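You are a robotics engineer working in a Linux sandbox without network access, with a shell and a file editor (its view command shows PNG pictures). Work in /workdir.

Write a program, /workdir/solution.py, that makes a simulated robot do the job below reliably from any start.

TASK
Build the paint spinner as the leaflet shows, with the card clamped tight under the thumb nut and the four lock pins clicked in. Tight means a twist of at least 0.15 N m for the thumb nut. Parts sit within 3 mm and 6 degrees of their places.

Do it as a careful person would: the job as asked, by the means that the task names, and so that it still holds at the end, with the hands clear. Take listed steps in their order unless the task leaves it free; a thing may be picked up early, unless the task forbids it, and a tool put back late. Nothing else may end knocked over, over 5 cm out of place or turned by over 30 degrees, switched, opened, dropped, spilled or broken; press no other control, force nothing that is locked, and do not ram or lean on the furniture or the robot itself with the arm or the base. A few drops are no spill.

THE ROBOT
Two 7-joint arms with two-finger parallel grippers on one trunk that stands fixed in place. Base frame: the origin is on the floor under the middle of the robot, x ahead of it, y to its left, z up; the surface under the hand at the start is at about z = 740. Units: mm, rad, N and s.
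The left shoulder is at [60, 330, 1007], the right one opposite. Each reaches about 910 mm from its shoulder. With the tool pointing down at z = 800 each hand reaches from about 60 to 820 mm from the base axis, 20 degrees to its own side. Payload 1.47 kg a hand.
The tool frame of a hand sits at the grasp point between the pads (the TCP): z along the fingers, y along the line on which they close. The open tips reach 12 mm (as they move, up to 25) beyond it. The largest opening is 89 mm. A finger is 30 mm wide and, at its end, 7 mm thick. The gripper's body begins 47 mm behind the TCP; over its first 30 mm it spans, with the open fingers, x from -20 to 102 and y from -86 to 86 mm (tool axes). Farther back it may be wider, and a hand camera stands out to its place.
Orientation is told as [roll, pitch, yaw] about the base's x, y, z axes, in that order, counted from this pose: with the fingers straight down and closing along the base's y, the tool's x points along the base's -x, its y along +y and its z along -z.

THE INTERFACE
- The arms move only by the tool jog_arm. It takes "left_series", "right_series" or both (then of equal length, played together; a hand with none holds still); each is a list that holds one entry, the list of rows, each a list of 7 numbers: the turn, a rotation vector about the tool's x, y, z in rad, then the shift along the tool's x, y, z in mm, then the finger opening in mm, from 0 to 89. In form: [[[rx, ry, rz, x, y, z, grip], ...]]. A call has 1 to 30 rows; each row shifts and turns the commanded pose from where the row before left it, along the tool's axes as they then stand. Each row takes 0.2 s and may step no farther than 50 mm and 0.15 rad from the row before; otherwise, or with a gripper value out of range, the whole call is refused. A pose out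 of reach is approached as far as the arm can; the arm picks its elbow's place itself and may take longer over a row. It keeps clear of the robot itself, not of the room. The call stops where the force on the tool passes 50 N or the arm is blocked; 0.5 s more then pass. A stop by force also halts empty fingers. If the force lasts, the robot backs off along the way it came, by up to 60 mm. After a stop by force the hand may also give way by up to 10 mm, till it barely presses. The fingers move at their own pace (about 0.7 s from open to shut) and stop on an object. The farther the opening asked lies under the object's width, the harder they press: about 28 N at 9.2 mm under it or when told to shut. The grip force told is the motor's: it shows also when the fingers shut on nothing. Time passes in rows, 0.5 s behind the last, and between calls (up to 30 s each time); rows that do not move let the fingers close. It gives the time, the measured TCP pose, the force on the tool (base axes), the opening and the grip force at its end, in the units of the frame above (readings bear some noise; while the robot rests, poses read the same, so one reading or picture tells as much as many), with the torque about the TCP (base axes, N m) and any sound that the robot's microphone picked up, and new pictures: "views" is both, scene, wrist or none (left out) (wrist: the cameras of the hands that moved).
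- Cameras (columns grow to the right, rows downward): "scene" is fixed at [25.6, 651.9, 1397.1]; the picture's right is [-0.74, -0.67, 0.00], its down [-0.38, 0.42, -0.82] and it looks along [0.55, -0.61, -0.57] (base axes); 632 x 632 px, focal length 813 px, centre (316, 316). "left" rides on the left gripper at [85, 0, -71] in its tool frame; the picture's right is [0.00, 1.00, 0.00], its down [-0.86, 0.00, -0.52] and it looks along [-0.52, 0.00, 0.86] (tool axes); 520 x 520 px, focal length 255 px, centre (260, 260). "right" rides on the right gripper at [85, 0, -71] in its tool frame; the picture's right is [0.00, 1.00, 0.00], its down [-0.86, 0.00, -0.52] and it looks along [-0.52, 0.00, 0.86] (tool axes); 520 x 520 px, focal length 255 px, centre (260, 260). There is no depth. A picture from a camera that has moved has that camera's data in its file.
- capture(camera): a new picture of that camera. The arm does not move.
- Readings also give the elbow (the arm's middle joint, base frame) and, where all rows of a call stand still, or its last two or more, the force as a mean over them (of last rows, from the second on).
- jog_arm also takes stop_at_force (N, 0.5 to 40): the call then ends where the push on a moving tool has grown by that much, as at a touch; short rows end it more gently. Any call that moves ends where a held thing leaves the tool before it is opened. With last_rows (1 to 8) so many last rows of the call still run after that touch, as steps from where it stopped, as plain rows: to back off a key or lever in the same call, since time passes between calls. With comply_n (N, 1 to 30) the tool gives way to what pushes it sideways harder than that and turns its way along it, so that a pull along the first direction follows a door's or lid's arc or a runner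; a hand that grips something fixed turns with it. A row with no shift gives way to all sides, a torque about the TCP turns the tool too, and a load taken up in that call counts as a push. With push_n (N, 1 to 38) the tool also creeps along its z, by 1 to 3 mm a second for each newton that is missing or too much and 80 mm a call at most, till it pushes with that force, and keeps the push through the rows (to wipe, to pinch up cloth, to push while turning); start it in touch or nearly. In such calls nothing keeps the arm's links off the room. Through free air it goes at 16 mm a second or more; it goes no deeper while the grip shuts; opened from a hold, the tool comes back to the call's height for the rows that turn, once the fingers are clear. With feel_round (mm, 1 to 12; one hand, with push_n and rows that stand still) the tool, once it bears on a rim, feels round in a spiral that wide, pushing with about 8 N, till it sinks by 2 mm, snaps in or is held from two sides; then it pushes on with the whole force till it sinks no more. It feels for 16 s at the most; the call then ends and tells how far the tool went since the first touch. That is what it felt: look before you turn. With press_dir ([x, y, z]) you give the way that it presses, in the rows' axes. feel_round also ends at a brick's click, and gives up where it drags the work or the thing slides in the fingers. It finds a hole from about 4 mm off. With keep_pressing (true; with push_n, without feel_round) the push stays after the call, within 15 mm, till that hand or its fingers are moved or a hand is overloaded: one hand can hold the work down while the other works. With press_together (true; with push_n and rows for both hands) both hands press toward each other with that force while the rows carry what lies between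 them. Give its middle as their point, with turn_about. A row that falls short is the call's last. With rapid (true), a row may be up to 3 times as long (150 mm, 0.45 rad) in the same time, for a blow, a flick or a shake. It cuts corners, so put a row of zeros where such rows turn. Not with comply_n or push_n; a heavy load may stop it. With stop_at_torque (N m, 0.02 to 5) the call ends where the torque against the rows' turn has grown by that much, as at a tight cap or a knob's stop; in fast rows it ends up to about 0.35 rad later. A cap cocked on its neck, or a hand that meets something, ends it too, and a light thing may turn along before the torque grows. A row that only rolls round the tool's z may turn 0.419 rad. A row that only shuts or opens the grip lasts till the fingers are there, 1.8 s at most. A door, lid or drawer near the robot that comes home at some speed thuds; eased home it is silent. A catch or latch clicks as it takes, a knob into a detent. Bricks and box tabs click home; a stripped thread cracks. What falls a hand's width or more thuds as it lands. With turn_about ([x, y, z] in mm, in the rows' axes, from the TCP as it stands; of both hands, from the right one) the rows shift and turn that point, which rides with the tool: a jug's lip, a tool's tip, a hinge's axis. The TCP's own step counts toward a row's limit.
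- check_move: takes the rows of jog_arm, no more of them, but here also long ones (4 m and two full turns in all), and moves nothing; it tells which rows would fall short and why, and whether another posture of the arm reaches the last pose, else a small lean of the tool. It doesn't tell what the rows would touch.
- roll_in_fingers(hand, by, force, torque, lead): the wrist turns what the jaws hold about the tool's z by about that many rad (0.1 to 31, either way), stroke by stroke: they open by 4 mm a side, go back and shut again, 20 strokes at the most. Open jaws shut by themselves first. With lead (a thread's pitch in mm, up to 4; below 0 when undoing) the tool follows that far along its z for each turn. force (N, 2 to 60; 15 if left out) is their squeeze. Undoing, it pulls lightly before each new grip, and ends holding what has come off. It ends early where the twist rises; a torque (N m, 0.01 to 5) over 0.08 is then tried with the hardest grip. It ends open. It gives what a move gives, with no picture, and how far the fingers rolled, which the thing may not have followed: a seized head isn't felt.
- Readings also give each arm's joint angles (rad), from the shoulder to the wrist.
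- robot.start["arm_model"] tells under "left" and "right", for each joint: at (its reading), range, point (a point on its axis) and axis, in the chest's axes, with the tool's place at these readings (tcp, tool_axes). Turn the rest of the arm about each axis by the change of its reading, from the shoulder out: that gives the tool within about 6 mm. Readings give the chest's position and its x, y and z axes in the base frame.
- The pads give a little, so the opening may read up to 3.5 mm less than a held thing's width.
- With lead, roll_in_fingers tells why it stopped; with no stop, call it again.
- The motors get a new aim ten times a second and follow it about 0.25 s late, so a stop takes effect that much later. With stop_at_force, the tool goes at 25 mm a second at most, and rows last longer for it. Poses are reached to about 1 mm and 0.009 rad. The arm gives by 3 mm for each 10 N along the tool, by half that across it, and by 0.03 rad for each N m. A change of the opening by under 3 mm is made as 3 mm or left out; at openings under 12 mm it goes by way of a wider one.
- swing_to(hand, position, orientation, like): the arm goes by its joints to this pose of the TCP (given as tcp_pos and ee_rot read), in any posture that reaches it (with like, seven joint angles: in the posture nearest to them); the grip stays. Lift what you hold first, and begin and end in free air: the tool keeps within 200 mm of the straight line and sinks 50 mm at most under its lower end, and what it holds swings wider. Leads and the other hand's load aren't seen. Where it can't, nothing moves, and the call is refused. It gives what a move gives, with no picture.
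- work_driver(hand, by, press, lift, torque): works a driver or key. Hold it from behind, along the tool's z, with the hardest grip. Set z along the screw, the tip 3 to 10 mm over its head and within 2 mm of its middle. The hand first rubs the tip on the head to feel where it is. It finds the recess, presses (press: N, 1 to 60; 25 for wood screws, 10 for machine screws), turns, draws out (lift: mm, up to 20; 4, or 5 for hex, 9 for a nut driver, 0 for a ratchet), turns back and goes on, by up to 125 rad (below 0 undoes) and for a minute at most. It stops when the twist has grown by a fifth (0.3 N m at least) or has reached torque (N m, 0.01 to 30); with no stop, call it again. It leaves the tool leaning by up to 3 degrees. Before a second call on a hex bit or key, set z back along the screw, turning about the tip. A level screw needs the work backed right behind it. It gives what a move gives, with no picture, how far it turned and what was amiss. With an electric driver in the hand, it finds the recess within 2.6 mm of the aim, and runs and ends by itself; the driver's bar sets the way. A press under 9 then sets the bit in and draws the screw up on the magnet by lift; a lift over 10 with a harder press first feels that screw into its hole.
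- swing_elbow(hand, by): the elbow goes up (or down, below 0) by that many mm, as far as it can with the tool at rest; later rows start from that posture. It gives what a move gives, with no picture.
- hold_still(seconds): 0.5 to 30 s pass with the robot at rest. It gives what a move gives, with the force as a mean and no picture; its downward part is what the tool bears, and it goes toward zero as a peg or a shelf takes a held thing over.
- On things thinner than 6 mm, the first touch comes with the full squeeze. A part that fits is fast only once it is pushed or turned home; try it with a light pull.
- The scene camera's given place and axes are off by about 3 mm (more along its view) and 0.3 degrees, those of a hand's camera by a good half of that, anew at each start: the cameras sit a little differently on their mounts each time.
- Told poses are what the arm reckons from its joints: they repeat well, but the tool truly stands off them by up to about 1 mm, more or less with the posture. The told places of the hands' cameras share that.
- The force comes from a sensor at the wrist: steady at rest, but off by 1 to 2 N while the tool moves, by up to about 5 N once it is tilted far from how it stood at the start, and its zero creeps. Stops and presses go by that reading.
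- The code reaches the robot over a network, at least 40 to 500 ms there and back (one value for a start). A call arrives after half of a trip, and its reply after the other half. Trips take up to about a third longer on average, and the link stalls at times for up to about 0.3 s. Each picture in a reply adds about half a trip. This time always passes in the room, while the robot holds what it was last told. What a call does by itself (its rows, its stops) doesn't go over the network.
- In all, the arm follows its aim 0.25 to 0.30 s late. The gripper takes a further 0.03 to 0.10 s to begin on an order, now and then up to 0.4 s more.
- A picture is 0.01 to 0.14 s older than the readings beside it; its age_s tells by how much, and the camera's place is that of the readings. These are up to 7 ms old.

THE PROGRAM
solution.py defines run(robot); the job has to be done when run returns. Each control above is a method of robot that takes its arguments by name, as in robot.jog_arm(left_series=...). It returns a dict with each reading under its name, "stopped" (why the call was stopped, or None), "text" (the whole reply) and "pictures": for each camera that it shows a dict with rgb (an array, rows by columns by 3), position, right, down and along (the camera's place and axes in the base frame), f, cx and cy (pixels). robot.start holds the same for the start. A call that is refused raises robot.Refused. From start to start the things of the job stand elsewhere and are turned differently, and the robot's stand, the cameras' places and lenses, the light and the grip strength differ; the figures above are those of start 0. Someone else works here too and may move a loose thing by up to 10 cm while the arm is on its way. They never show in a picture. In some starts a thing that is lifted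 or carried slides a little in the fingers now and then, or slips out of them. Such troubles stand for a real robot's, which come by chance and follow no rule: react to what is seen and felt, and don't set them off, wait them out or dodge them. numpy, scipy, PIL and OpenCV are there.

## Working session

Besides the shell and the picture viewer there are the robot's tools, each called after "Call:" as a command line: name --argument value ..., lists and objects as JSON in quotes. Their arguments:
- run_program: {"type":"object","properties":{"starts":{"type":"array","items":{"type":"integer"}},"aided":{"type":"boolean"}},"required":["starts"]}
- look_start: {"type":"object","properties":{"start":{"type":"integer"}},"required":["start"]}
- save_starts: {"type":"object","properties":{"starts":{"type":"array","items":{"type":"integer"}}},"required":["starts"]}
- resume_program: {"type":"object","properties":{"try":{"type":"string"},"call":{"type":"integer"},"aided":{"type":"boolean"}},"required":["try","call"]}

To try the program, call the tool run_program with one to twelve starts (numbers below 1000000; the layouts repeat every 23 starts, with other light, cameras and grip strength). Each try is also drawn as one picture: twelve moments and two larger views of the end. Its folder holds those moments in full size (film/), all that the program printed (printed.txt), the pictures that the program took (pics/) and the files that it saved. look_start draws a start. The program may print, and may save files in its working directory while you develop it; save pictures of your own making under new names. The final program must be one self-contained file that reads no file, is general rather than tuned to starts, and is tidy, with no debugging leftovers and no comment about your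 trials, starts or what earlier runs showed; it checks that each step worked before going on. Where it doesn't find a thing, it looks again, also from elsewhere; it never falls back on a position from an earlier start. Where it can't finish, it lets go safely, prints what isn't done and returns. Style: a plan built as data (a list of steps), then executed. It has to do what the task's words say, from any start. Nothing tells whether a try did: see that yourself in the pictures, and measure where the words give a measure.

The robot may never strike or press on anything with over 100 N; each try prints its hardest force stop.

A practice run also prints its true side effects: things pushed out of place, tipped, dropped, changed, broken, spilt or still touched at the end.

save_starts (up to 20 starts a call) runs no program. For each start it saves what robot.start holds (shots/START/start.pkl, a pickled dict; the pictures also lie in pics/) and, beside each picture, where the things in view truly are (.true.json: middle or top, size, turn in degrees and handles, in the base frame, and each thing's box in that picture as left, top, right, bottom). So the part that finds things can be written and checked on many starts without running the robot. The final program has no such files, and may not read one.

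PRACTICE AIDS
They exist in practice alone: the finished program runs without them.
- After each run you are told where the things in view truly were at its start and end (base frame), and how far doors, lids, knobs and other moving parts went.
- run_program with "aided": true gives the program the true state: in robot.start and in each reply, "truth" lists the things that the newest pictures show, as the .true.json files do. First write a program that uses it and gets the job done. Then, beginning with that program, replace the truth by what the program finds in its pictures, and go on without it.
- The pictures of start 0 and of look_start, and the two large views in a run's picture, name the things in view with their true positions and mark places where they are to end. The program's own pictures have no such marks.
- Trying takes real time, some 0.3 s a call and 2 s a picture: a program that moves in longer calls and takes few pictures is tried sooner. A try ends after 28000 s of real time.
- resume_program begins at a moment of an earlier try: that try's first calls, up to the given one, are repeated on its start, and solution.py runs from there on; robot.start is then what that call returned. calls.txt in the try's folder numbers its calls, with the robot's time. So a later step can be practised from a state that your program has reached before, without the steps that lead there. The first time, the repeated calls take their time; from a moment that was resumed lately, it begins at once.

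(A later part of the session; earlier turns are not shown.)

```bash
cd /workdir && cat dev/p7_build.py dev/harness.py dev/mk.py dev/x1.py dev/ov.py
```

```text
# ---------------------------------------------------------------- building the spinner

SITE_RADIUS = 105.0
THREAD_LEAD, NUT_DOWN = 1.5, 62.2
STROKE = 5.4
TIGHT = 0.27
HAND_OVER = vec(490, 0, 915)
LUGS = {"far left": rad(45), "far right": rad(-45), "near left": rad(135), "near right": rad(-135)}


def card_grasps(hands, card):
    """Flat grasps with one finger under the card's edge where it stands out from its rest."""
    part, dip, stances = PARTS["card"], rad(34), []
    for hand, toward, sign in itertools.product(hands, COMPASS, (1, -1)):
        rot, way = flat_axes(toward, dip, sign), heading(toward)
        edge = card.p - 51.5 * way - UP
        p = (edge + rot[:, 2] * (15.5 - tip_reach(part.opening)) +
             (math.sin(dip) * way + math.cos(dip) * UP) * part.opening / 2)
        stances.append(Stance(hand, p, rot, part.opening, 15 * hand.outward * way[1], -22 * way))
    return stances


def brake_stances(hands, card):
    """Flat poses in which a shut fingertip bears on the card near its edge."""
    dip, stances = rad(16), []
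    for hand, toward, sign in itertools.product(hands, COMPASS, (1, -1)):
        rot, way = flat_axes(toward, dip, sign), heading(toward)
        p = (card.p + 1.2 * UP - 44.5 * way - rot[:, 2] * tip_reach(0) +
             (math.sin(dip) * way + math.cos(dip) * UP) * 6.5)
        if hand.outward * way[1] < -0.5:
            stances.append(Stance(hand, p, rot, 0, 15 * hand.outward * way[1], 12 * UP - 30 * way))
    return stances


class Builder(Worker):
    """The steps of the job."""

    def __init__(self, robot):
        super().__init__(robot)
        self.site = None

    def seat_of(self, kind, turned=0.0):
        """A part where it belongs on the spinner."""
        tub = self.bench.part("tub") or self.bench.part("base")
        middle = tub if kind == "collar" else self.bench.part("base")
        return Thing(kind, vec(*middle.p[:2], TABLE + PARTS[kind].seat), spin(tub.yaw + turned))

    def watch_spinner(self, hand):
        """Looks at the spinner, and at the load if there is one."""
        view = hand.look()
        if hand.load:
            self.check_load(hand, view)
        if not self.bench.follow_spinner(view):
            raise Trouble("the spinner is not to be seen")
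        return view

    def confirm(self, view, goal):
        """Checks that a view shows a part at its goal, and counts it to the spinner."""
        seen = fit([view], goal, (3, 3, 2, 0.03, 0.03, 0.05), (8, 5, 3, 2, 2))
        if seen.quality < 0.35:
            raise Trouble(f"the {goal.kind} is not to be seen on the spinner")
        if length(seen.p - goal.p) > 2.8 or angle_between(seen.rot, goal.rot) > rad(4):
            self.bench.things.append(seen)
            raise Trouble(f"the {goal.kind} does not sit right")
        level = fit([view], goal.at(vec(*seen.p[:2], goal.p[2])), reaches=(3, 2, 2))
        self.bench.built.append(level)

    # ---- getting ready

    def survey(self):
        for hand in self.hands:
            hand.move(*outlook(hand, *OUTLOOKS[0]))
        views = []
        for hand in self.hands:
            hand.align_camera([outlook(hand, 640, y, 1020, 28) for y in (340, 260)])
            for place in OUTLOOKS[::-1]:
                hand.move(*outlook(hand, *place))
                views.append(hand.look())
        self.bench.low, self.bench.high = table_extent(views)
        leaflet = find_leaflet(views, self.bench.on_table)
        if leaflet is None:
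            raise Trouble("the leaflet is not to be seen")
        self.bench.things = [leaflet]
        self.bench.review(views)
        for kind in ("pin holder", "card", "base"):
            self.find(kind)

    def choose_site(self):
        """Picks a place for the spinner that both hands reach and that needs little clearing."""
        sites = []
        for x, y in itertools.product(range(440, 700, 10), range(-100, 101, 10)):
            p = vec(x, y, TABLE)
            stretch = max(hand.chain.stretch(p + vec(60, 60 * hand.outward, 100), FINGERS_DOWN)
                          for hand in self.hands)
            gaps = [(thing.kind, distance_to(thing, p)) for thing in self.bench.things]
            if stretch > FULL_STRETCH or not self.bench.on_table(p - 70) or any(
                    gap < (100 if kind in ("card", "leaflet") else 65)
                    for kind, gap in gaps if kind not in MOVABLE):
                continue
            crowd = sum(gap < SITE_RADIUS for kind, gap in gaps if kind in MOVABLE and kind != "base")
            sites.append((20 * crowd + 0.1 * abs(y) + 250 * max(0.0, stretch - 0.9), p))
        if not sites:
            raise Trouble("there is no room to build")
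        self.site = min(sites, key=lambda site: site[0])[1]

    def clear_site(self, but=()):
        base = self.bench.part("base")
        site = base.p if base else self.site
        self.keep_free = [Thing("site", site, shape=Shape("dark", [prism(circle(125), 0, 90)]))]
        for thing in sorted(self.bench.things, key=lambda thing: -thing.shape.whole.top):
            if (thing.kind in MOVABLE and thing.kind not in but and thing in self.bench.things
                    and distance_to(thing, site) < SITE_RADIUS - (12 if base else 0)):
                self.set_aside(thing)

    # ---- the parts, bottom up

    def place_base(self):
        self.clear_site(but=["base"])
        hand = self.take(self.find("base"))
        base = self.set_down(hand, placings(hand, "base", self.site, step=QUARTER))
        self.bench.things.append(base)
        self.sight(hand, base)
        if base.distance(self.site) > 8:
            raise Trouble("the base is not on its place")
        self.bench.things.remove(base)
        self.bench.built.append(base)

    def seat(self, kind):
        """Puts a part that is held from above on the spinner."""
        if kind == "tub":
            self.clear_site(but=["tub"])
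        part, hand = PARTS[kind], self.take(self.find(kind))
        goal = self.seat_of(kind)
        stance = choose(placings(hand, kind, goal.p, goal.yaw, step=goal.shape.period or rad(15), lift=60),
                        self.bench.relief(self.bench.things))
        if not stance:
            raise Trouble(f"the {hand.side} hand can't bring the {kind} to the spinner")
        turned = stance.goal.yaw - goal.yaw
        aside = 2 * level_part(stance.goal.p - stance.p) if goal.shape.period else np.zeros(3)
        self.travel(hand, stance.p + aside + (part.entry + 45) * UP, stance.rot)
        self.watch_spinner(hand)
        p, rot = hand.pose_for(self.seat_of(kind, turned))
        self.travel(hand, p + (part.entry + 45) * UP, rot)
        hand.move(p + (part.entry + 8) * UP, pace=15.0)
        self.check_load(hand, hand.look())
        height = self.lower_in(hand, self.seat_of(kind, turned), part.entry)
        self.let_go(hand, 45 * UP)
        view = hand.look() if goal.shape.period else self.watch_spinner(hand)
        if kind == "bearing":
            if abs(height) > 4:
                raise Trouble("the bearing did not go down the spindle")
            self.bench.built.append(self.seat_of(kind))
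        else:
            self.confirm(view, self.seat_of(kind, turned))

    def take_card(self, hand, stance_at_spinner):
        card = self.find("card")
        self.park(hand.other)
        hand.grip = 0.0
        self.travel(hand, card.p + vec(-85, 0, 75), tool_axes(0.0, rad(25)))
        self.sight(hand, card)
        stance = self.make_way(card_grasps([hand], card), but=[card, *self.bench.of("card rest")])
        hand.grip = stance.opening
        self.travel(hand, stance.p + stance.way_in + 12 * UP, stance.rot)
        hand.move(stance.p + stance.way_in, pace=4.0, stop_at_force=4.0)
        hand.settle(stance.p + stance.way_in, stance.rot)
        if card.distance(fit([hand.look()], card, reaches=(12, 6, 3, 2)).p) > 5:
            raise Moved("the card is not where it was")
        hand.move(stance.p, pace=3.0, stop_at_force=3.0)
        hand.set_grip(0)
        start, rot = hand.aim, hand.aim_rot
        level = unit(np.cross(rot[:, 2], UP))
        hand.play([(start + 28 * t * UP, turn(level * rad(16) * t) @ rot) for t in np.linspace(0.1, 1, 10)])
        hand.move(hand.aim + 40 * UP, turn(level * rad(8)) @ hand.aim_rot)
        hand.load, hand.load_width = card_in_fingers(rot), 0.0
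        self.bench.things.remove(card)

    def place_card(self):
        """One hand threads the card on the stud while the other's camera guides it."""
        hand = next((hand for hand in self.hands if hand.load), None)
        if hand is None:
            card = self.find("card")
            hand = self.make_way(card_grasps(self.hands, card), but=[card, *self.bench.of("card rest")]).hand
            self.take_card(hand, None)
        viewer, goal = hand.other, self.seat_of("card")
        stances = []
        for toward, sign in itertools.product(COMPASS, (1, -1)):
            rot = flat_axes(toward, rad(10), sign)
            if rot[2] @ hand.load.rot[:, 2] > 0 and hand.outward * math.sin(toward) < -0.5:
                stances.append(Stance(hand, goal.p - rot @ hand.load.p, rot, 13,
                                      15 * hand.outward * math.sin(toward), 40 * UP))
        stance = self.make_way(stances, but=self.bench.built)
        way = unit(level_part(stance.rot[:, 2]))
        rot = tool_axes(azimuth_of(-way), rad(25))
        viewer.grip = 0.0
        self.travel(viewer, vec(*goal.p[:2], TABLE + 240) + 45 * way - rot @ viewer.mount, rot)
        self.travel(hand, stance.p - 110 * way + 45 * UP, stance.rot)
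        view = self.watch_spinner(viewer)
        platter = fit([view.behind([hand.held()])], self.bench.part("platter"))
        goal.p[:2] = platter.p[:2]
        hand.move(goal.p - stance.rot @ hand.load.p + 45 * UP)
        for _ in range(2):
            hand.settle(goal.p - stance.rot @ hand.load.p + 26 * UP, stance.rot)
            view = viewer.look().behind([gripper_at(hand.p, hand.rot, 0)], grow=5)
            seen = fit([view], hand.held(), (6, 6, 3, 0.05, 0.05, 0.05), (16, 8, 4, 2, 2))
            if seen.quality < 0.4:
                hand.load = None
                raise Trouble("the card is not in the fingers")
            hand.hold(seen)
        self.lower_in(hand, goal.at(goal.p + 6 * UP, stance.rot @ hand.load.rot), 13.0, force=2.0)
        self.let_go(hand, -30 * way)
        hand.shift(-20 * way + 40 * UP)
        self.confirm(viewer.look(), goal)

    def tighten_nut(self):
        """One hand keeps the platter from spinning while the other screws the nut down."""
        nut = self.bench.part("nut")
        brake = self.make_way(brake_stances(self.hands, self.bench.part("card")), but=self.bench.built)
        holder, turner = brake.hand, brake.hand.other
        self.park(holder)
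        turner.grip = 40.0
        self.travel(turner, nut.p + 60 * UP, tool_axes(0.0))
        nut.p = fit([self.watch_spinner(turner)], nut).p
        brake = choose(brake_stances([holder], self.bench.part("card")), self.bench.relief(self.bench.things))
        holder.grip = 0.0
        self.travel(holder, brake.p + brake.way_in, brake.rot)
        holder.move(brake.p + 5 * UP, pace=6.0, stop_at_force=4.0)
        sense = np.sign(turner.chain.axes[6] @ turner.chain.tool[:, 2])
        turner.roll(-sense * turner.joints[6] - STROKE / 2)
        home = turner.aim_rot
        for _ in range(14):
            turner.settle(nut.p + (3 + tip_reach(32)) * UP, home, within=0.5)
            if abs(turner.set_grip(0) - PARTS["nut"].width) > 2.5:
                raise Trouble("the fingers missed the nut")
            holder.shift(-10 * UP, pace=1.0, stop_at_force=2.0)
            holder.shift(-2 * UP)
            sink = min(THREAD_LEAD * STROKE / (2 * math.pi), nut.p[2] - TABLE - NUT_DOWN)
            before = turner.joints[6]
            stopped = turner.roll(STROKE, sink, stop_at_torque=0.08)
            turned = abs(turner.joints[6] - before)
            nut.p[2] -= sink * turned / STROKE
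            holder.move(brake.p + 5 * UP)
            turner.set_grip(40)
            turner.roll(-turned)
            if stopped:
                break
        self.pull_tight(turner, holder, brake, nut)
        holder.shift(brake.way_in)
        turner.shift(45 * UP)
        seen = fit([turner.look()], nut, (2, 2, 8, 0, 0, 0), (12, 6, 3, 2))
        self.park(holder)

    def pull_tight(self, turner, holder, brake, nut):
        pass

    def hole(self, lug):
        collar = self.bench.part("collar")
        azimuth = LUGS[lug] + wrap(collar.yaw, QUARTER)
        return vec(*collar.p[:2], TABLE + PARTS["pin"].seat) + HOLE_RADIUS * heading(azimuth), azimuth

    def fetch_pin(self, givers):
        """Takes a pin by its shank with one of the hands, bringing one into their reach if need be."""
        self.find("pin")
        for ways, hands in ((shank_grasps, givers), (grasps, self.hands)):
            stances = {stance: pin for pin in self.bench.of("pin") for stance in ways(hands, pin)}
            stance = choose(stances, self.bench.relief([t for t in self.bench.all() if t.kind != "pin"]))
            if stance and ways is shank_grasps:
                return self.take(stances[stance], shank_grasps, [stance.hand])
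            if stance:
                self.set_aside(stances[stance], for_hand=givers[0])
                return self.take(self.bench.of("pin")[-1], shank_grasps, givers[:1])
        raise Trouble("no hand can get at a pin")

    def pass_pin(self, giver):
        """Hands a pin over, so that the other hand holds it by its head, shank ahead."""
        taker = giver.other
        rot = tool_axes(-giver.outward * QUARTER, rad(45))
        self.travel(giver, HAND_OVER - rot @ giver.load.p, rot)
        self.check_load(giver, giver.look())
        pin = giver.held()

        def pose(back=0.0, aside=0.0):
            rot = tool_axes(0.0, rad(45), giver.outward * QUARTER)
            rot = turn_between(rot[:, 2], pin.rot[:, 0]) @ rot
            return pin.p + rot @ vec(5 - aside, 0, -2.3 - tip_reach(13) - back), rot

        taker.grip = 26.0
        self.travel(taker, *pose(35, 70))
        views = [taker.look()]
        taker.move(*pose(25))
        views.append(taker.look())
        pin = fit(views, pin, (4, 4, 4, 0.03, 0.03, 0.03), (12, 6, 3, 2, 2))
        if pin.quality < 0.35:
            raise Trouble("the pin is not to be seen in the other hand")
        taker.move(*pose(12), pace=8.0)
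        if taker.move(*pose(), pace=3.0, stop_at_force=4.0):
            raise Trouble("the fingers met something at the pin")
        taker.settle(*pose())
        taker.hold(pin)
        if abs(taker.set_grip(0) - 13) > 2.5:
            taker.load = None
            taker.set_grip(26)
            taker.move(*pose(35))
            raise Trouble("the fingers missed the pin's head")
        taker.load_width = taker.opening
        self.let_go(giver)
        self.park(giver)
        return taker

    def stand_pin(self, lug):
        """Stands a pin in a lug's hole."""
        hole, azimuth = self.hole(lug)
        rot = tool_axes(azimuth)
        takers = [hand for hand in sorted(self.hands, key=lambda hand: -hand.outward * math.sin(azimuth))
                  if choose([Stance(hand, hole + rot @ vec(5, 0, -27), rot, 22)],
                            self.bench.relief(self.bench.things))]
        if not takers:
            raise Trouble(f"no hand reaches the {lug} lug")
        hand = self.pass_pin(self.fetch_pin([taker.other for taker in takers]))

        def goal():
            hole, azimuth = self.hole(lug)
            axes = tool_axes(azimuth) @ hand.load.rot
            return Thing("pin", hole, turn_between(axes[:, 0], -UP) @ axes)

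        for height in (55, 20):
            p, rot = hand.pose_for(goal())
            if height > 30:
                self.travel(hand, p + height * UP, rot)
            else:
                hand.move(p + height * UP, rot, pace=12.0)
            self.watch_spinner(hand)
        height = self.lower_in(hand, goal(), PIN_SHANK, home=7.5)
        pin = self.let_go(hand, 45 * UP)
        self.bench.built.append(pin)

    def recover(self):
        """Leaves both hands empty and clear after a step went wrong."""
        self.in_the_works = []
        for hand in self.hands:
            hand.take_over()
        for hand in self.hands:
            if hand.load and hand.load.kind != "card":
                self.park(hand.other)
                self.put_aside(hand)

    def withdraw(self):
        for hand in self.hands:
            self.park(hand)


def card_in_fingers(rot):
    """The card in the tool frame after a flat grasp with these tool axes."""
    up = vec(0, np.sign(rot[2, 1]), 0)
    return Thing("card", vec(0, 0, 60) - 0.6 * up, turn_between(UP, up))


# ---------------------------------------------------------------- the plan

Step = namedtuple("Step", "name action arguments")
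PLAN = [
    Step("look over the table", Builder.survey, ()),
    Step("choose a place to build", Builder.choose_site, ()),
    Step("stand the base there", Builder.place_base, ()),
    Step("put the drip tub on the boss", Builder.seat, ("tub",)),
    Step("put the bearing on the spindle", Builder.seat, ("bearing",)),
    Step("put the platter on the bearing", Builder.seat, ("platter",)),
    Step("put the card on the stud", Builder.place_card, ()),
    Step("put the thumb nut on the stud", Builder.seat, ("nut",)),
    Step("tighten the thumb nut", Builder.tighten_nut, ()),
    Step("put the splash collar on the tub", Builder.seat, ("collar",)),
    *(Step(f"stand a pin in the {lug} lug", Builder.stand_pin, (lug,)) for lug in LUGS),
    Step("take the hands away", Builder.withdraw, ()),
]
ATTEMPTS = 5


def carry_out(builder, step):
    """Does a step, trying again after troubles; tells whether it worked."""
    for _ in range(ATTEMPTS):
        try:
            builder.recover()
            step.action(builder, *step.arguments)
            return True
        except Trouble as trouble:
            print(f"{step.name}: {trouble}")
    return False


def run(robot):
    builder = Builder(robot)
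    for index, step in enumerate(PLAN):
        if not carry_out(builder, step):
            print("Not done:", "; ".join(step.name for step in PLAN[index:]))
            return
    print("The paint spinner is built.")


# ================= DEV HARNESS =================
import pickle, base64, zlib, traceback, time as _time
np.set_printoptions(precision=2, suppress=True, linewidth=200)
_T=open('trace.txt','w'); _LOG=[]; _N=[0]; _TRUTH={}; _B=[None]; _STATES={}
_NAMES={'spinner base':'base','drip tub':'tub','thrust bearing':'bearing','spinner platter':'platter','spin card':'card','thumb nut':'nut','splash collar':'collar','lock pin':'pin'}
def tr(*a): print(*a,file=_T); _T.flush()
def _pk(t): return None if t is None else (t.kind,t.p.copy(),t.rot.copy(),t.quality)
def _un(d):
    if d is None: return None
    t=Thing(d[0],d[1],d[2]); t.quality=d[3]; return t
_call=Rig.call
def _call2(s,name,**k):
    r=_call(s,name,**k); _N[0]+=1
    new={}
    for t in r.get('truth') or []: new.setdefault(_NAMES.get(t['name'],t['name']),[]).append(t)
    _TRUTH.update(new)
    extra=[l for l in r['text'].split('\n') if l and not l.startswith(('left_','right_','time_s','chest','left joints','right joints','pictures'))]
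    if name not in('capture','hold_still'):
        for h in s.hands:
            if h.side+'_series' in k or k.get('hand')==h.side:
                fr=[f.name for f in traceback.extract_stack()[:-1] if f.name not in('jog','_call2','play','<module>','run','carry_out','_carry','_run_code','move')][-3:]
                tr('   %d %.0fs %s %s p%s w%.1f F%s T%s'%(_N[0],s.reading['time_s'],h.side[0],'>'.join(fr),h.p,h.opening,h.read('force'),h.read('wrist_torque')),' | '.join(extra).replace('the force on the tool changed by as much as was asked','F').replace("the commanded pose now lies on the row's line, as far along as the tool got",'')[:120])
    return r
Rig.call=_call2
_look=Hand.look
def _look2(h):
    v=_look(h); v.tag=len(_LOG)
    _LOG.append(dict(call=_N[0],side=h.side,eye=v.eye,axes=v.axes,f=v.f,centre=v.centre,hand=(h.p,h.rot,h.opening),fits=[],truth=h.rig.reading.get('truth'),by=[f.name for f in traceback.extract_stack()[:-1]][-2:]))
    tr('  look #%d call %d %s q%s'%(v.tag,_N[0],h.side,h.joints))
    return v
Hand.look=_look2
def _err(t):
    c=_TRUTH.get(t.kind)
    if not c: return ''
    c=min(c,key=lambda c:length(t.p[:2]-c['centre'][:2]))
    m=t.p-0.65*t.rot[:,0] if t.kind=='pin' else t.p+t.rot[:,2]*t.shape.whole.top/2
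    return ' err %s tilt%s'%(np.round(m-c['centre'],1),c['tilt'])+(' dyaw %.1f'%math.degrees(wrap(t.yaw-rad(c['yaw']),t.shape.period)) if t.shape.period else '')
_fit=fit
def fit(views,guess,*a,**k):
    t=_fit(views,guess,*a,**k); by=[f.name for f in traceback.extract_stack()[:-1] if f.name!='<listcomp>'][-2:]
    if by[-1] not in('search','find_leaflet') and t.kind in SHAPES:
        for v in views:
            if hasattr(v,'tag'): _LOG[v.tag]['fits'].append((_pk(t),_pk(guess),zlib.compress(np.packbits(v.hidden).tobytes()),by[-1]))
        if by[0]!='measure_around': tr('     fit %s %s p%s moved %s turned %.1f tilt %.1f q%.2f%s'%(by[-1],t.kind,t.p,t.p-guess.p,math.degrees(angle_between(t.rot,guess.rot)),math.degrees(t.tilt),t.quality,_err(t)))
    return t
def _state(b):
    return dict(call=_N[0],things=[_pk(t) for t in b.bench.things],built=[_pk(t) for t in b.bench.built],low=b.bench.low,high=b.bench.high,site=b.site,
        hands=[dict(mount=h.mount,grip=h.grip,load=_pk(h.load),load_width=h.load_width,aim=h.aim,aim_rot=h.aim_rot) for h in b.hands],start=b._start)
_carry_out=carry_out
def carry_out(b,step):
    i=PLAN.index(step)
    if i<FIRST: return True
    if i>LAST: return True
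    _STATES[i]=_state(b); t0=_time.time()
    tr('== STEP %d %s (call %d)'%(i,step.name,_N[0]))
    ok=_carry_out(b,step)
    tr('== end %d ok=%s call %d t=%.0f real %.0f'%(i,ok,_N[0],b.rig.reading['time_s'],_time.time()-t0))
    _STATES[i+1]=_state(b)
    if i==0:
        for t in b.bench.things: tr('   thing',t.kind,t.p,'yaw %.0f q%.2f'%(math.degrees(t.yaw),t.quality),_err(t))
    if i==1: tr('   site',b.site)
    return ok
_print=print
def print(*a,**k):
    if 'file' not in k: _print('[%d]'%_N[0],' '.join(map(str,a))[:90]); _print('!!',*a,file=_T)
    else: _print(*a,**k)
_Builder_init=Builder.__init__
def _init(b,robot):
    S=pickle.loads(zlib.decompress(base64.b64decode(STATE))) if STATE else None
    if S:
        class R:
            def __getattr__(s,n): return getattr(robot,n)
        r=R(); r.start={**S['start'],**robot.start,'pictures':S['start']['pictures']}; _Builder_init(b,r); b._start=S['start']; _N[0]=S['call']
        b.bench.things=[_un(t) for t in S['things']]; b.bench.built=[_un(t) for t in S['built']]; b.bench.low,b.bench.high,b.site=S['low'],S['high'],S['site']
        for h,d in zip(b.hands,S['hands']): h.__dict__.update(d); h.load=_un(d['load'])
        if b.site is not None: b.keep_free=[Thing("site",b.site,shape=Shape("dark",[prism(circle(125),0,90)]))]
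    else:
        _Builder_init(b,robot); s=robot.start
        b._start={**{k:s[k] for k in('arm_model','chest position','chest axes')},'pictures':{h:{'position':list(s['pictures'][h]['position'])} for h in SIDES}}
    _B[0]=b
Builder.__init__=_init
_run=run
def run(robot):
    try:
        _run(robot)
        if 'experiment' in globals(): experiment(_B[0])
    except Exception: _print(traceback.format_exc()[-900:]); tr(traceback.format_exc())
    finally:
        pickle.dump(dict(log=_LOG,states=_STATES),open('log.pkl','wb'))
        _print('calls',_N[0],'time',_B[0].rig.reading['time_s'])
#!/usr/bin/env python3
"""mk.py [--final] [--last N] [--resume RUN STEP] [--exp file]"""
import sys,pickle,base64,zlib,glob,ast
a=sys.argv[1:]; D='/workdir/dev/'
src=''.join(open(f).read() for f in sorted(glob.glob(D+'p[0-9]_*.py')))
if '--final' not in a:
    first,last,state=0,99,''
    if '--last' in a: last=int(a[a.index('--last')+1])
    if '--resume' in a:
        i=a.index('--resume'); first=int(a[i+2]); S=pickle.load(open(f'/workdir/runs/{a[i+1]}/log.pkl','rb'))['states'][first]
        state=base64.b64encode(zlib.compress(pickle.dumps(S))).decode(); print('resume',a[i+1],'call',S['call'])
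    src+=f'\nFIRST,LAST,STATE={first},{last},{state!r}\n'+open(D+'harness.py').read()
    if '--exp' in a: src+=open(D+a[a.index('--exp')+1]).read()
ast.parse(src); open('/workdir/solution.py','w').write(src); print(len(src.split('\n')),'lines')

def _lower(self, hand, goal, entry, force=3.0, home=None):
    p, rot = hand.pose_for(goal); ahead = unit(level_part(rot[:, 0])); res=[]
    if goal.kind!='card':
      for variant in ('comply','own'):
        res.append('\n   '+variant)
        for along, across in ((1.5,0),(-1.5,0),(0,1.5),(0,-1.5),(0,3)):
            start=p + along * ahead + across * np.cross(UP, ahead)
            hand.settle(start + (entry + 3) * UP, rot, within=0.5); f0=hand.rest(); n=0
            if variant=='comply':
                hand.shift(-(entry + 6) * UP, pace=1.0, stop_at_force=6.0, comply_n=1.0); hand.take_over()
            else:
                aim=start.copy()
                for n in range(5):
                    hand.move(vec(*aim[:2],p[2]-3), pace=1.5, stop_at_force=4.0)
                    if hand.p[2]-p[2]<2: break
                    push=level_part(hand.rest()-f0); way=level_part(hand.p-aim)+0.15*push
                    tr('      push',push,'way',way,'h',hand.p[2]-p[2])
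                    aim=aim+way+0.3*unit(way)
                    hand.move(vec(*aim[:2],hand.p[2]+0.5))
            res.append('(%g,%g) h%.1f n%d d%s a%.1f;'%(along,across,hand.p[2]-p[2],n,np.round((hand.p-p)[:2],1),math.degrees(angle_between(hand.rot,rot))))
            hand.move(vec(*hand.p[:2],p[2]+entry+3),pace=3.0)
      _print(goal.kind,' '.join(res))
    return _old(self,hand,goal,entry,force,home)
_old=Worker.lower_in; Worker.lower_in=_lower
#!/usr/bin/env python3
"""ov.py RUN cols size look[:fit|:full] ...  -> tmp/a.png"""
import sys,zlib,glob; sys.path.insert(0,'/workdir/dev')
from ds import *
from mont import mont
from PIL import Image
ns=src('p1_motion','p3_shapes','p4_vision'); globals().update(ns)
def load(run): return pickle.load(open(f'/workdir/runs/{run}/log.pkl','rb'))['log']
def picfile(run,e):
    fs=sorted(glob.glob(f'/workdir/runs/{run}/pics/*_{e["side"]}.png'),key=lambda f:int(f.split('/')[-1].split('_')[0]))
    L=[l for l in load(run) if l['side']==e['side']]
    k=[l['call'] for l in L].index(e['call'])
    return fs[len(fs)-len(L)+k]
def getview(run,e,hid=None):
    rgb=np.array(Image.open(picfile(run,e)).convert('RGB'))
    v=View(dict(rgb=rgb,f=e['f'],cx=e['centre'][0]+.5,cy=e['centre'][1]+.5),e['eye'],e['axes'])
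    if hid is not None: v.hidden=np.unpackbits(np.frombuffer(zlib.decompress(hid),np.uint8))[:520*520].reshape(520,520)>0
    else: v.hidden[435:]=True; v=v.behind([gripper_at(*e['hand'],True)],3)
    return v
def un(d): t=Thing(d[0],d[1],d[2]); t.quality=d[3]; return t
if __name__=='__main__':
    run=sys.argv[1]; cols,size=int(sys.argv[2]),int(sys.argv[3]); ims=[];lab=[]
    for a in sys.argv[4:]:
        if '/' in a: run,a=a.split('/')
        L=load(run); k,_,f=a.partition(':'); e=L[int(k)]
        if f=='full' or not e['fits']:
            ims.append(cv2.resize(getview(run,e).rgb.astype(np.uint8),(size,size),interpolation=cv2.INTER_AREA)); lab.append(a); continue
        for t,g,hid,by in ([e['fits'][int(f)]] if f else e['fits']):
            ims.append(overlay(ns,getview(run,e,hid),[un(t)],size,pad=25)); lab.append(f'{k} {by} {t[0]} {t[3]:.2f}')
    mont(ims,'/workdir/tmp/a.png',cols,labels=lab)
```

```bash
cd /workdir && cat runs/020_start13/printed.txt | cut -c1-600 | head -60; ls runs/020_start13; grep -n "STEP\|== end\|!!" runs/020_start13/trace.txt
```

```text
tub 
   comply (1.5,0) h-0.6 n0 d[ 1.6 -0.4] a1.4; (-1.5,0) h-0.6 n0 d[-0.7 -0.2] a1.6; (0,1.5) h-0.9 n0 d[0.8 0.2] a2.2; (0,-1.5) h-0.4 n0 d[ 0.2 -1.4] a0.2; (0,3) h6.3 n0 d[0.4 4.7] a2.7; 
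   own (1.5,0) h9.2 n4 d[ 0.6 -1.9] a0.2; (-1.5,0) h-0.3 n1 d[-0.4 -0.5] a0.3; (0,1.5) h-0.1 n2 d[-0.6  1.1] a0.2; (0,-1.5) h9.7 n4 d[-0.  -0.3] a0.2; (0,3) h-0.6 n1 d[-0.4  1.9] a0.2;
[245] put the drip tub on the boss: the tub does not go in
tub 
   comply (1.5,0) h-0.2 n0 d[ 1.5 -0.1] a1.2; (-1.5,0) h0.1 n0 d[-0.  -0.4] a0.7; (0,1.5) h-0.3 n0 d[0.2 1.1] a1.6; (0,-1.5) h8.5 n0 d[ 0.3 -0.5] a0.3; (0,3) h-0.8 n0 d[0.1 1.8] a2.7; 
   own (1.5,0) h0.1 n4 d[0.4 0.1] a0.2; (-1.5,0) h0.3 n0 d[-1.3  0.7] a0.4; (0,1.5) h0.0 n2 d[-1.4  0.9] a0.2; (0,-1.5) h11.9 n4 d[-0. -3.] a0.5; (0,3) h8.4 n4 d[-0.8  0.9] a0.2;
bearing 
   comply (1.5,0) h16.5 n0 d[ 2.6 -1.3] a0.6; (-1.5,0) h15.2 n0 d[-0.3 -0.3] a0.3; (0,1.5) h15.2 n0 d[-0.5 -0.5] a0.2; (0,-1.5) h15.0 n0 d[-0.3 -1. ] a0.2; (0,3) h15.5 n0 d[ 1.6 -0.6] a0.1; 
   own (1.5,0) h16.5 n4 d[2.  0.2] a0.5; (-1.5,0) h14.6 n4 d[-1. -0.] a0.1; (0,1.5) h14.6 n4 d[-0.9  0.4] a0.4; (0,-1.5) h14.4 n4 d[-0.9 -0.1] a0.6; (0,3) h19.8 n4 d[0.6 4.3] a0.3;
[684] put the bearing on the spindle: the bearing does not go in
bearing 
   comply (1.5,0) h16.9 n0 d[ 0.9 -1.4] a0.4; (-1.5,0) h15.6 n0 d[-0.9 -0. ] a0.1; (0,1.5) h17.1 n0 d[ 0.7 -0.3] a0.1; (0,-1.5) h15.2 n0 d[-0.6 -0. ] a0.0; (0,3) h17.1 n0 d[ 1.7 -0. ] a0.3; 
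   own (1.5,0) h15.9 n4 d[ 1.5 -2.1] a0.3; (-1.5,0) h15.2 n4 d[-0.7 -0. ] a0.2; (0,1.5) h17.0 n4 d[1.4 0.3] a0.2; (0,-1.5) h15.0 n4 d[-0.6  0.1] a0.2; (0,3) h15.5 n4 d[-0.1  0.3] a0.4;
[947] put the bearing on the spindle: the bearing does not go in
bearing 
   comply (1.5,0) h16.9 n0 d[ 2.5 -1.2] a0.3; (-1.5,0) h15.7 n0 d[-1.1  0.2] a0.2; (0,1.5) h16.2 n0 d[ 0.2 -0.3] a0.3; (0,-1.5) h15.7 n0 d[-0.9  0.1] a0.2; (0,3) h17.7 n0 d[1.7 0.6] a0.2; 
   own (1.5,0) h16.5 n4 d[ 2.  -1.1] a0.2; (-1.5,0) h15.3 n4 d[-0.9 -0.2] a0.5; (0,1.5) h15.8 n4 d[-0.4  0.2] a0.2; (0,-1.5) h15.8 n4 d[ 0.2 -0.2] a0.2; (0,3) h17.8 n4 d[1.7 1.6] a0.5;
[1209] put the bearing on the spindle: the bearing does not go in
bearing 
   comply (1.5,0) h15.9 n0 d[ 2.4 -1.6] a0.3; (-1.5,0) h15.2 n0 d[-1.1 -0.2] a0.4; (0,1.5) h15.5 n0 d[ 1.1 -0.9] a0.1; (0,-1.5) h15.3 n0 d[ 0.4 -0.8] a0.4; (0,3) h16.6 n0 d[1.5 0.5] a0.4; 
   own (1.5,0) h15.1 n4 d[ 0.1 -0.4] a0.4; (-1.5,0) h14.8 n4 d[-0.7 -0.3] a0.4; (0,1.5) h14.7 n4 d[-0.6 -0. ] a0.3; (0,-1.5) h16.6 n4 d[-0.6 -2.4] a0.1; (0,3) h18.3 n4 d[3.3 4. ] a0.3;
[1497] put the bearing on the spindle: the bearing does not go in
bearing 
   comply (1.5,0) h16.7 n0 d[ 2.  -2.3] a0.1; (-1.5,0) h15.4 n0 d[-0.6  0. ] a0.2; (0,1.5) h17.0 n0 d[0.8 0.1] a0.4; (0,-1.5) h16.1 n0 d[-0.  -1.5] a0.4; (0,3) h17.2 n0 d[3.3 0. ] a0.3; 
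   own (1.5,0) h15.2 n4 d[ 1.  -1.3] a0.3; (-1.5,0) h14.8 n4 d[-0.8  0.2] a0.2; (0,1.5) h16.6 n4 d[1.1 0.4] a0.2; (0,-1.5) h15.1 n4 d[-1.  0.] a0.2; (0,3) h15.9 n4 d[1.1 0.6] a0.1;
[1777] put the bearing on the spindle: the bearing does not go in
[1777] Not done: put the bearing on the spindle; put the platter on the bearing; put the card on 
calls 1777 time 2295.8
calls.txt
film
film.png
log.pkl
pics
printed.txt
solution.py
trace.txt
1:== STEP 3 put the drip tub on the boss (call 51)
188:!! put the drip tub on the boss: the tub does not go in
364:== end 3 ok=True call 429 t=578 real 494
365:== STEP 4 put the bearing on the spindle (call 429)
613:!! put the bearing on the spindle: the bearing does not go in
867:!! put the bearing on the spindle: the bearing does not go in
1120:!! put the bearing on the spindle: the bearing does not go in
1399:!! put the bearing on the spindle: the bearing does not go in
1670:!! put the bearing on the spindle: the bearing does not go in
1671:== end 4 ok=False call 1777 t=2296 real 1872
1672:!! Not done: put the bearing on the spindle; put the platter on the bearing; put the card on the stud; put the thumb nut on the stud; tighten the thumb nut; put the splash collar on the tub; stand a pin in the far left lug; stand a pin in the far right lug; stand a pin in the near left lug; stand a pin in the near right lug; take the hands away
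```

```bash
cd /workdir && for r in 019_start0 019_start3 019_start8 019_start13; do echo $r; grep -n "STEP\|== end\|!!" runs/$r/trace.txt | cut -c1-140; done
```

```text
019_start0
1:== STEP 0 look over the table (call 0)
19:== end 0 ok=True call 26 t=33 real 25
35:== STEP 1 choose a place to build (call 26)
36:== end 1 ok=True call 26 t=33 real 0
38:== STEP 2 stand the base there (call 26)
70:== end 2 ok=True call 54 t=69 real 26
71:== STEP 3 put the drip tub on the boss (call 54)
101:== end 3 ok=True call 80 t=105 real 32
102:== STEP 4 put the bearing on the spindle (call 80)
175:== end 4 ok=True call 150 t=180 real 80
176:== STEP 5 put the platter on the bearing (call 150)
209:== end 5 ok=True call 177 t=213 real 27
210:== STEP 6 put the card on the stud (call 177)
266:== end 6 ok=True call 229 t=275 real 58
267:== STEP 7 put the thumb nut on the stud (call 229)
299:== end 7 ok=True call 256 t=310 real 33
300:!! The paint spinner is built.
019_start3
1:== STEP 0 look over the table (call 0)
19:== end 0 ok=True call 26 t=32 real 25
35:== STEP 1 choose a place to build (call 26)
36:== end 1 ok=True call 26 t=32 real 0
38:== STEP 2 stand the base there (call 26)
72:== end 2 ok=True call 56 t=70 real 29
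73:== STEP 3 put the drip tub on the boss (call 56)
117:== end 3 ok=True call 96 t=115 real 41
118:== STEP 4 put the bearing on the spindle (call 96)
157:== end 4 ok=True call 132 t=154 real 36
158:== STEP 5 put the platter on the bearing (call 132)
205:== end 5 ok=True call 173 t=198 real 38
206:== STEP 6 put the card on the stud (call 173)
263:== end 6 ok=True call 226 t=259 real 55
264:== STEP 7 put the thumb nut on the stud (call 226)
291:== end 7 ok=True call 248 t=289 real 28
292:!! The paint spinner is built.
019_start8
1:== STEP 0 look over the table (call 0)
19:== end 0 ok=True call 26 t=37 real 27
35:== STEP 1 choose a place to build (call 26)
36:== end 1 ok=True call 26 t=37 real 0
38:== STEP 2 stand the base there (call 26)
73:== end 2 ok=True call 58 t=80 real 32
74:== STEP 3 put the drip tub on the boss (call 58)
109:== end 3 ok=True call 89 t=121 real 35
110:== STEP 4 put the bearing on the spindle (call 89)
145:== end 4 ok=True call 121 t=163 real 35
146:== STEP 5 put the platter on the bearing (call 121)
209:== end 5 ok=True call 178 t=231 real 59
210:== STEP 6 put the card on the stud (call 178)
268:== end 6 ok=True call 232 t=305 real 65
269:== STEP 7 put the thumb nut on the stud (call 232)
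331:== end 7 ok=True call 289 t=378 real 74
332:!! The paint spinner is built.
019_start13
1:== STEP 0 look over the table (call 0)
19:== end 0 ok=True call 26 t=37 real 28
35:== STEP 1 choose a place to build (call 26)
36:== end 1 ok=True call 26 t=37 real 0
38:== STEP 2 stand the base there (call 26)
67:== end 2 ok=True call 51 t=77 real 30
68:== STEP 3 put the drip tub on the boss (call 51)
190:!! put the drip tub on the boss: the tub does not go in
243:== end 3 ok=True call 221 t=289 real 194
244:== STEP 4 put the bearing on the spindle (call 221)
276:== end 4 ok=True call 250 t=327 real 35
277:== STEP 5 put the platter on the bearing (call 250)
375:== end 5 ok=True call 342 t=436 real 91
376:== STEP 6 put the card on the stud (call 342)
427:== end 6 ok=True call 389 t=502 real 61
428:== STEP 7 put the thumb nut on the stud (call 389)
489:== end 7 ok=True call 445 t=576 real 70
490:!! The paint spinner is built.
```

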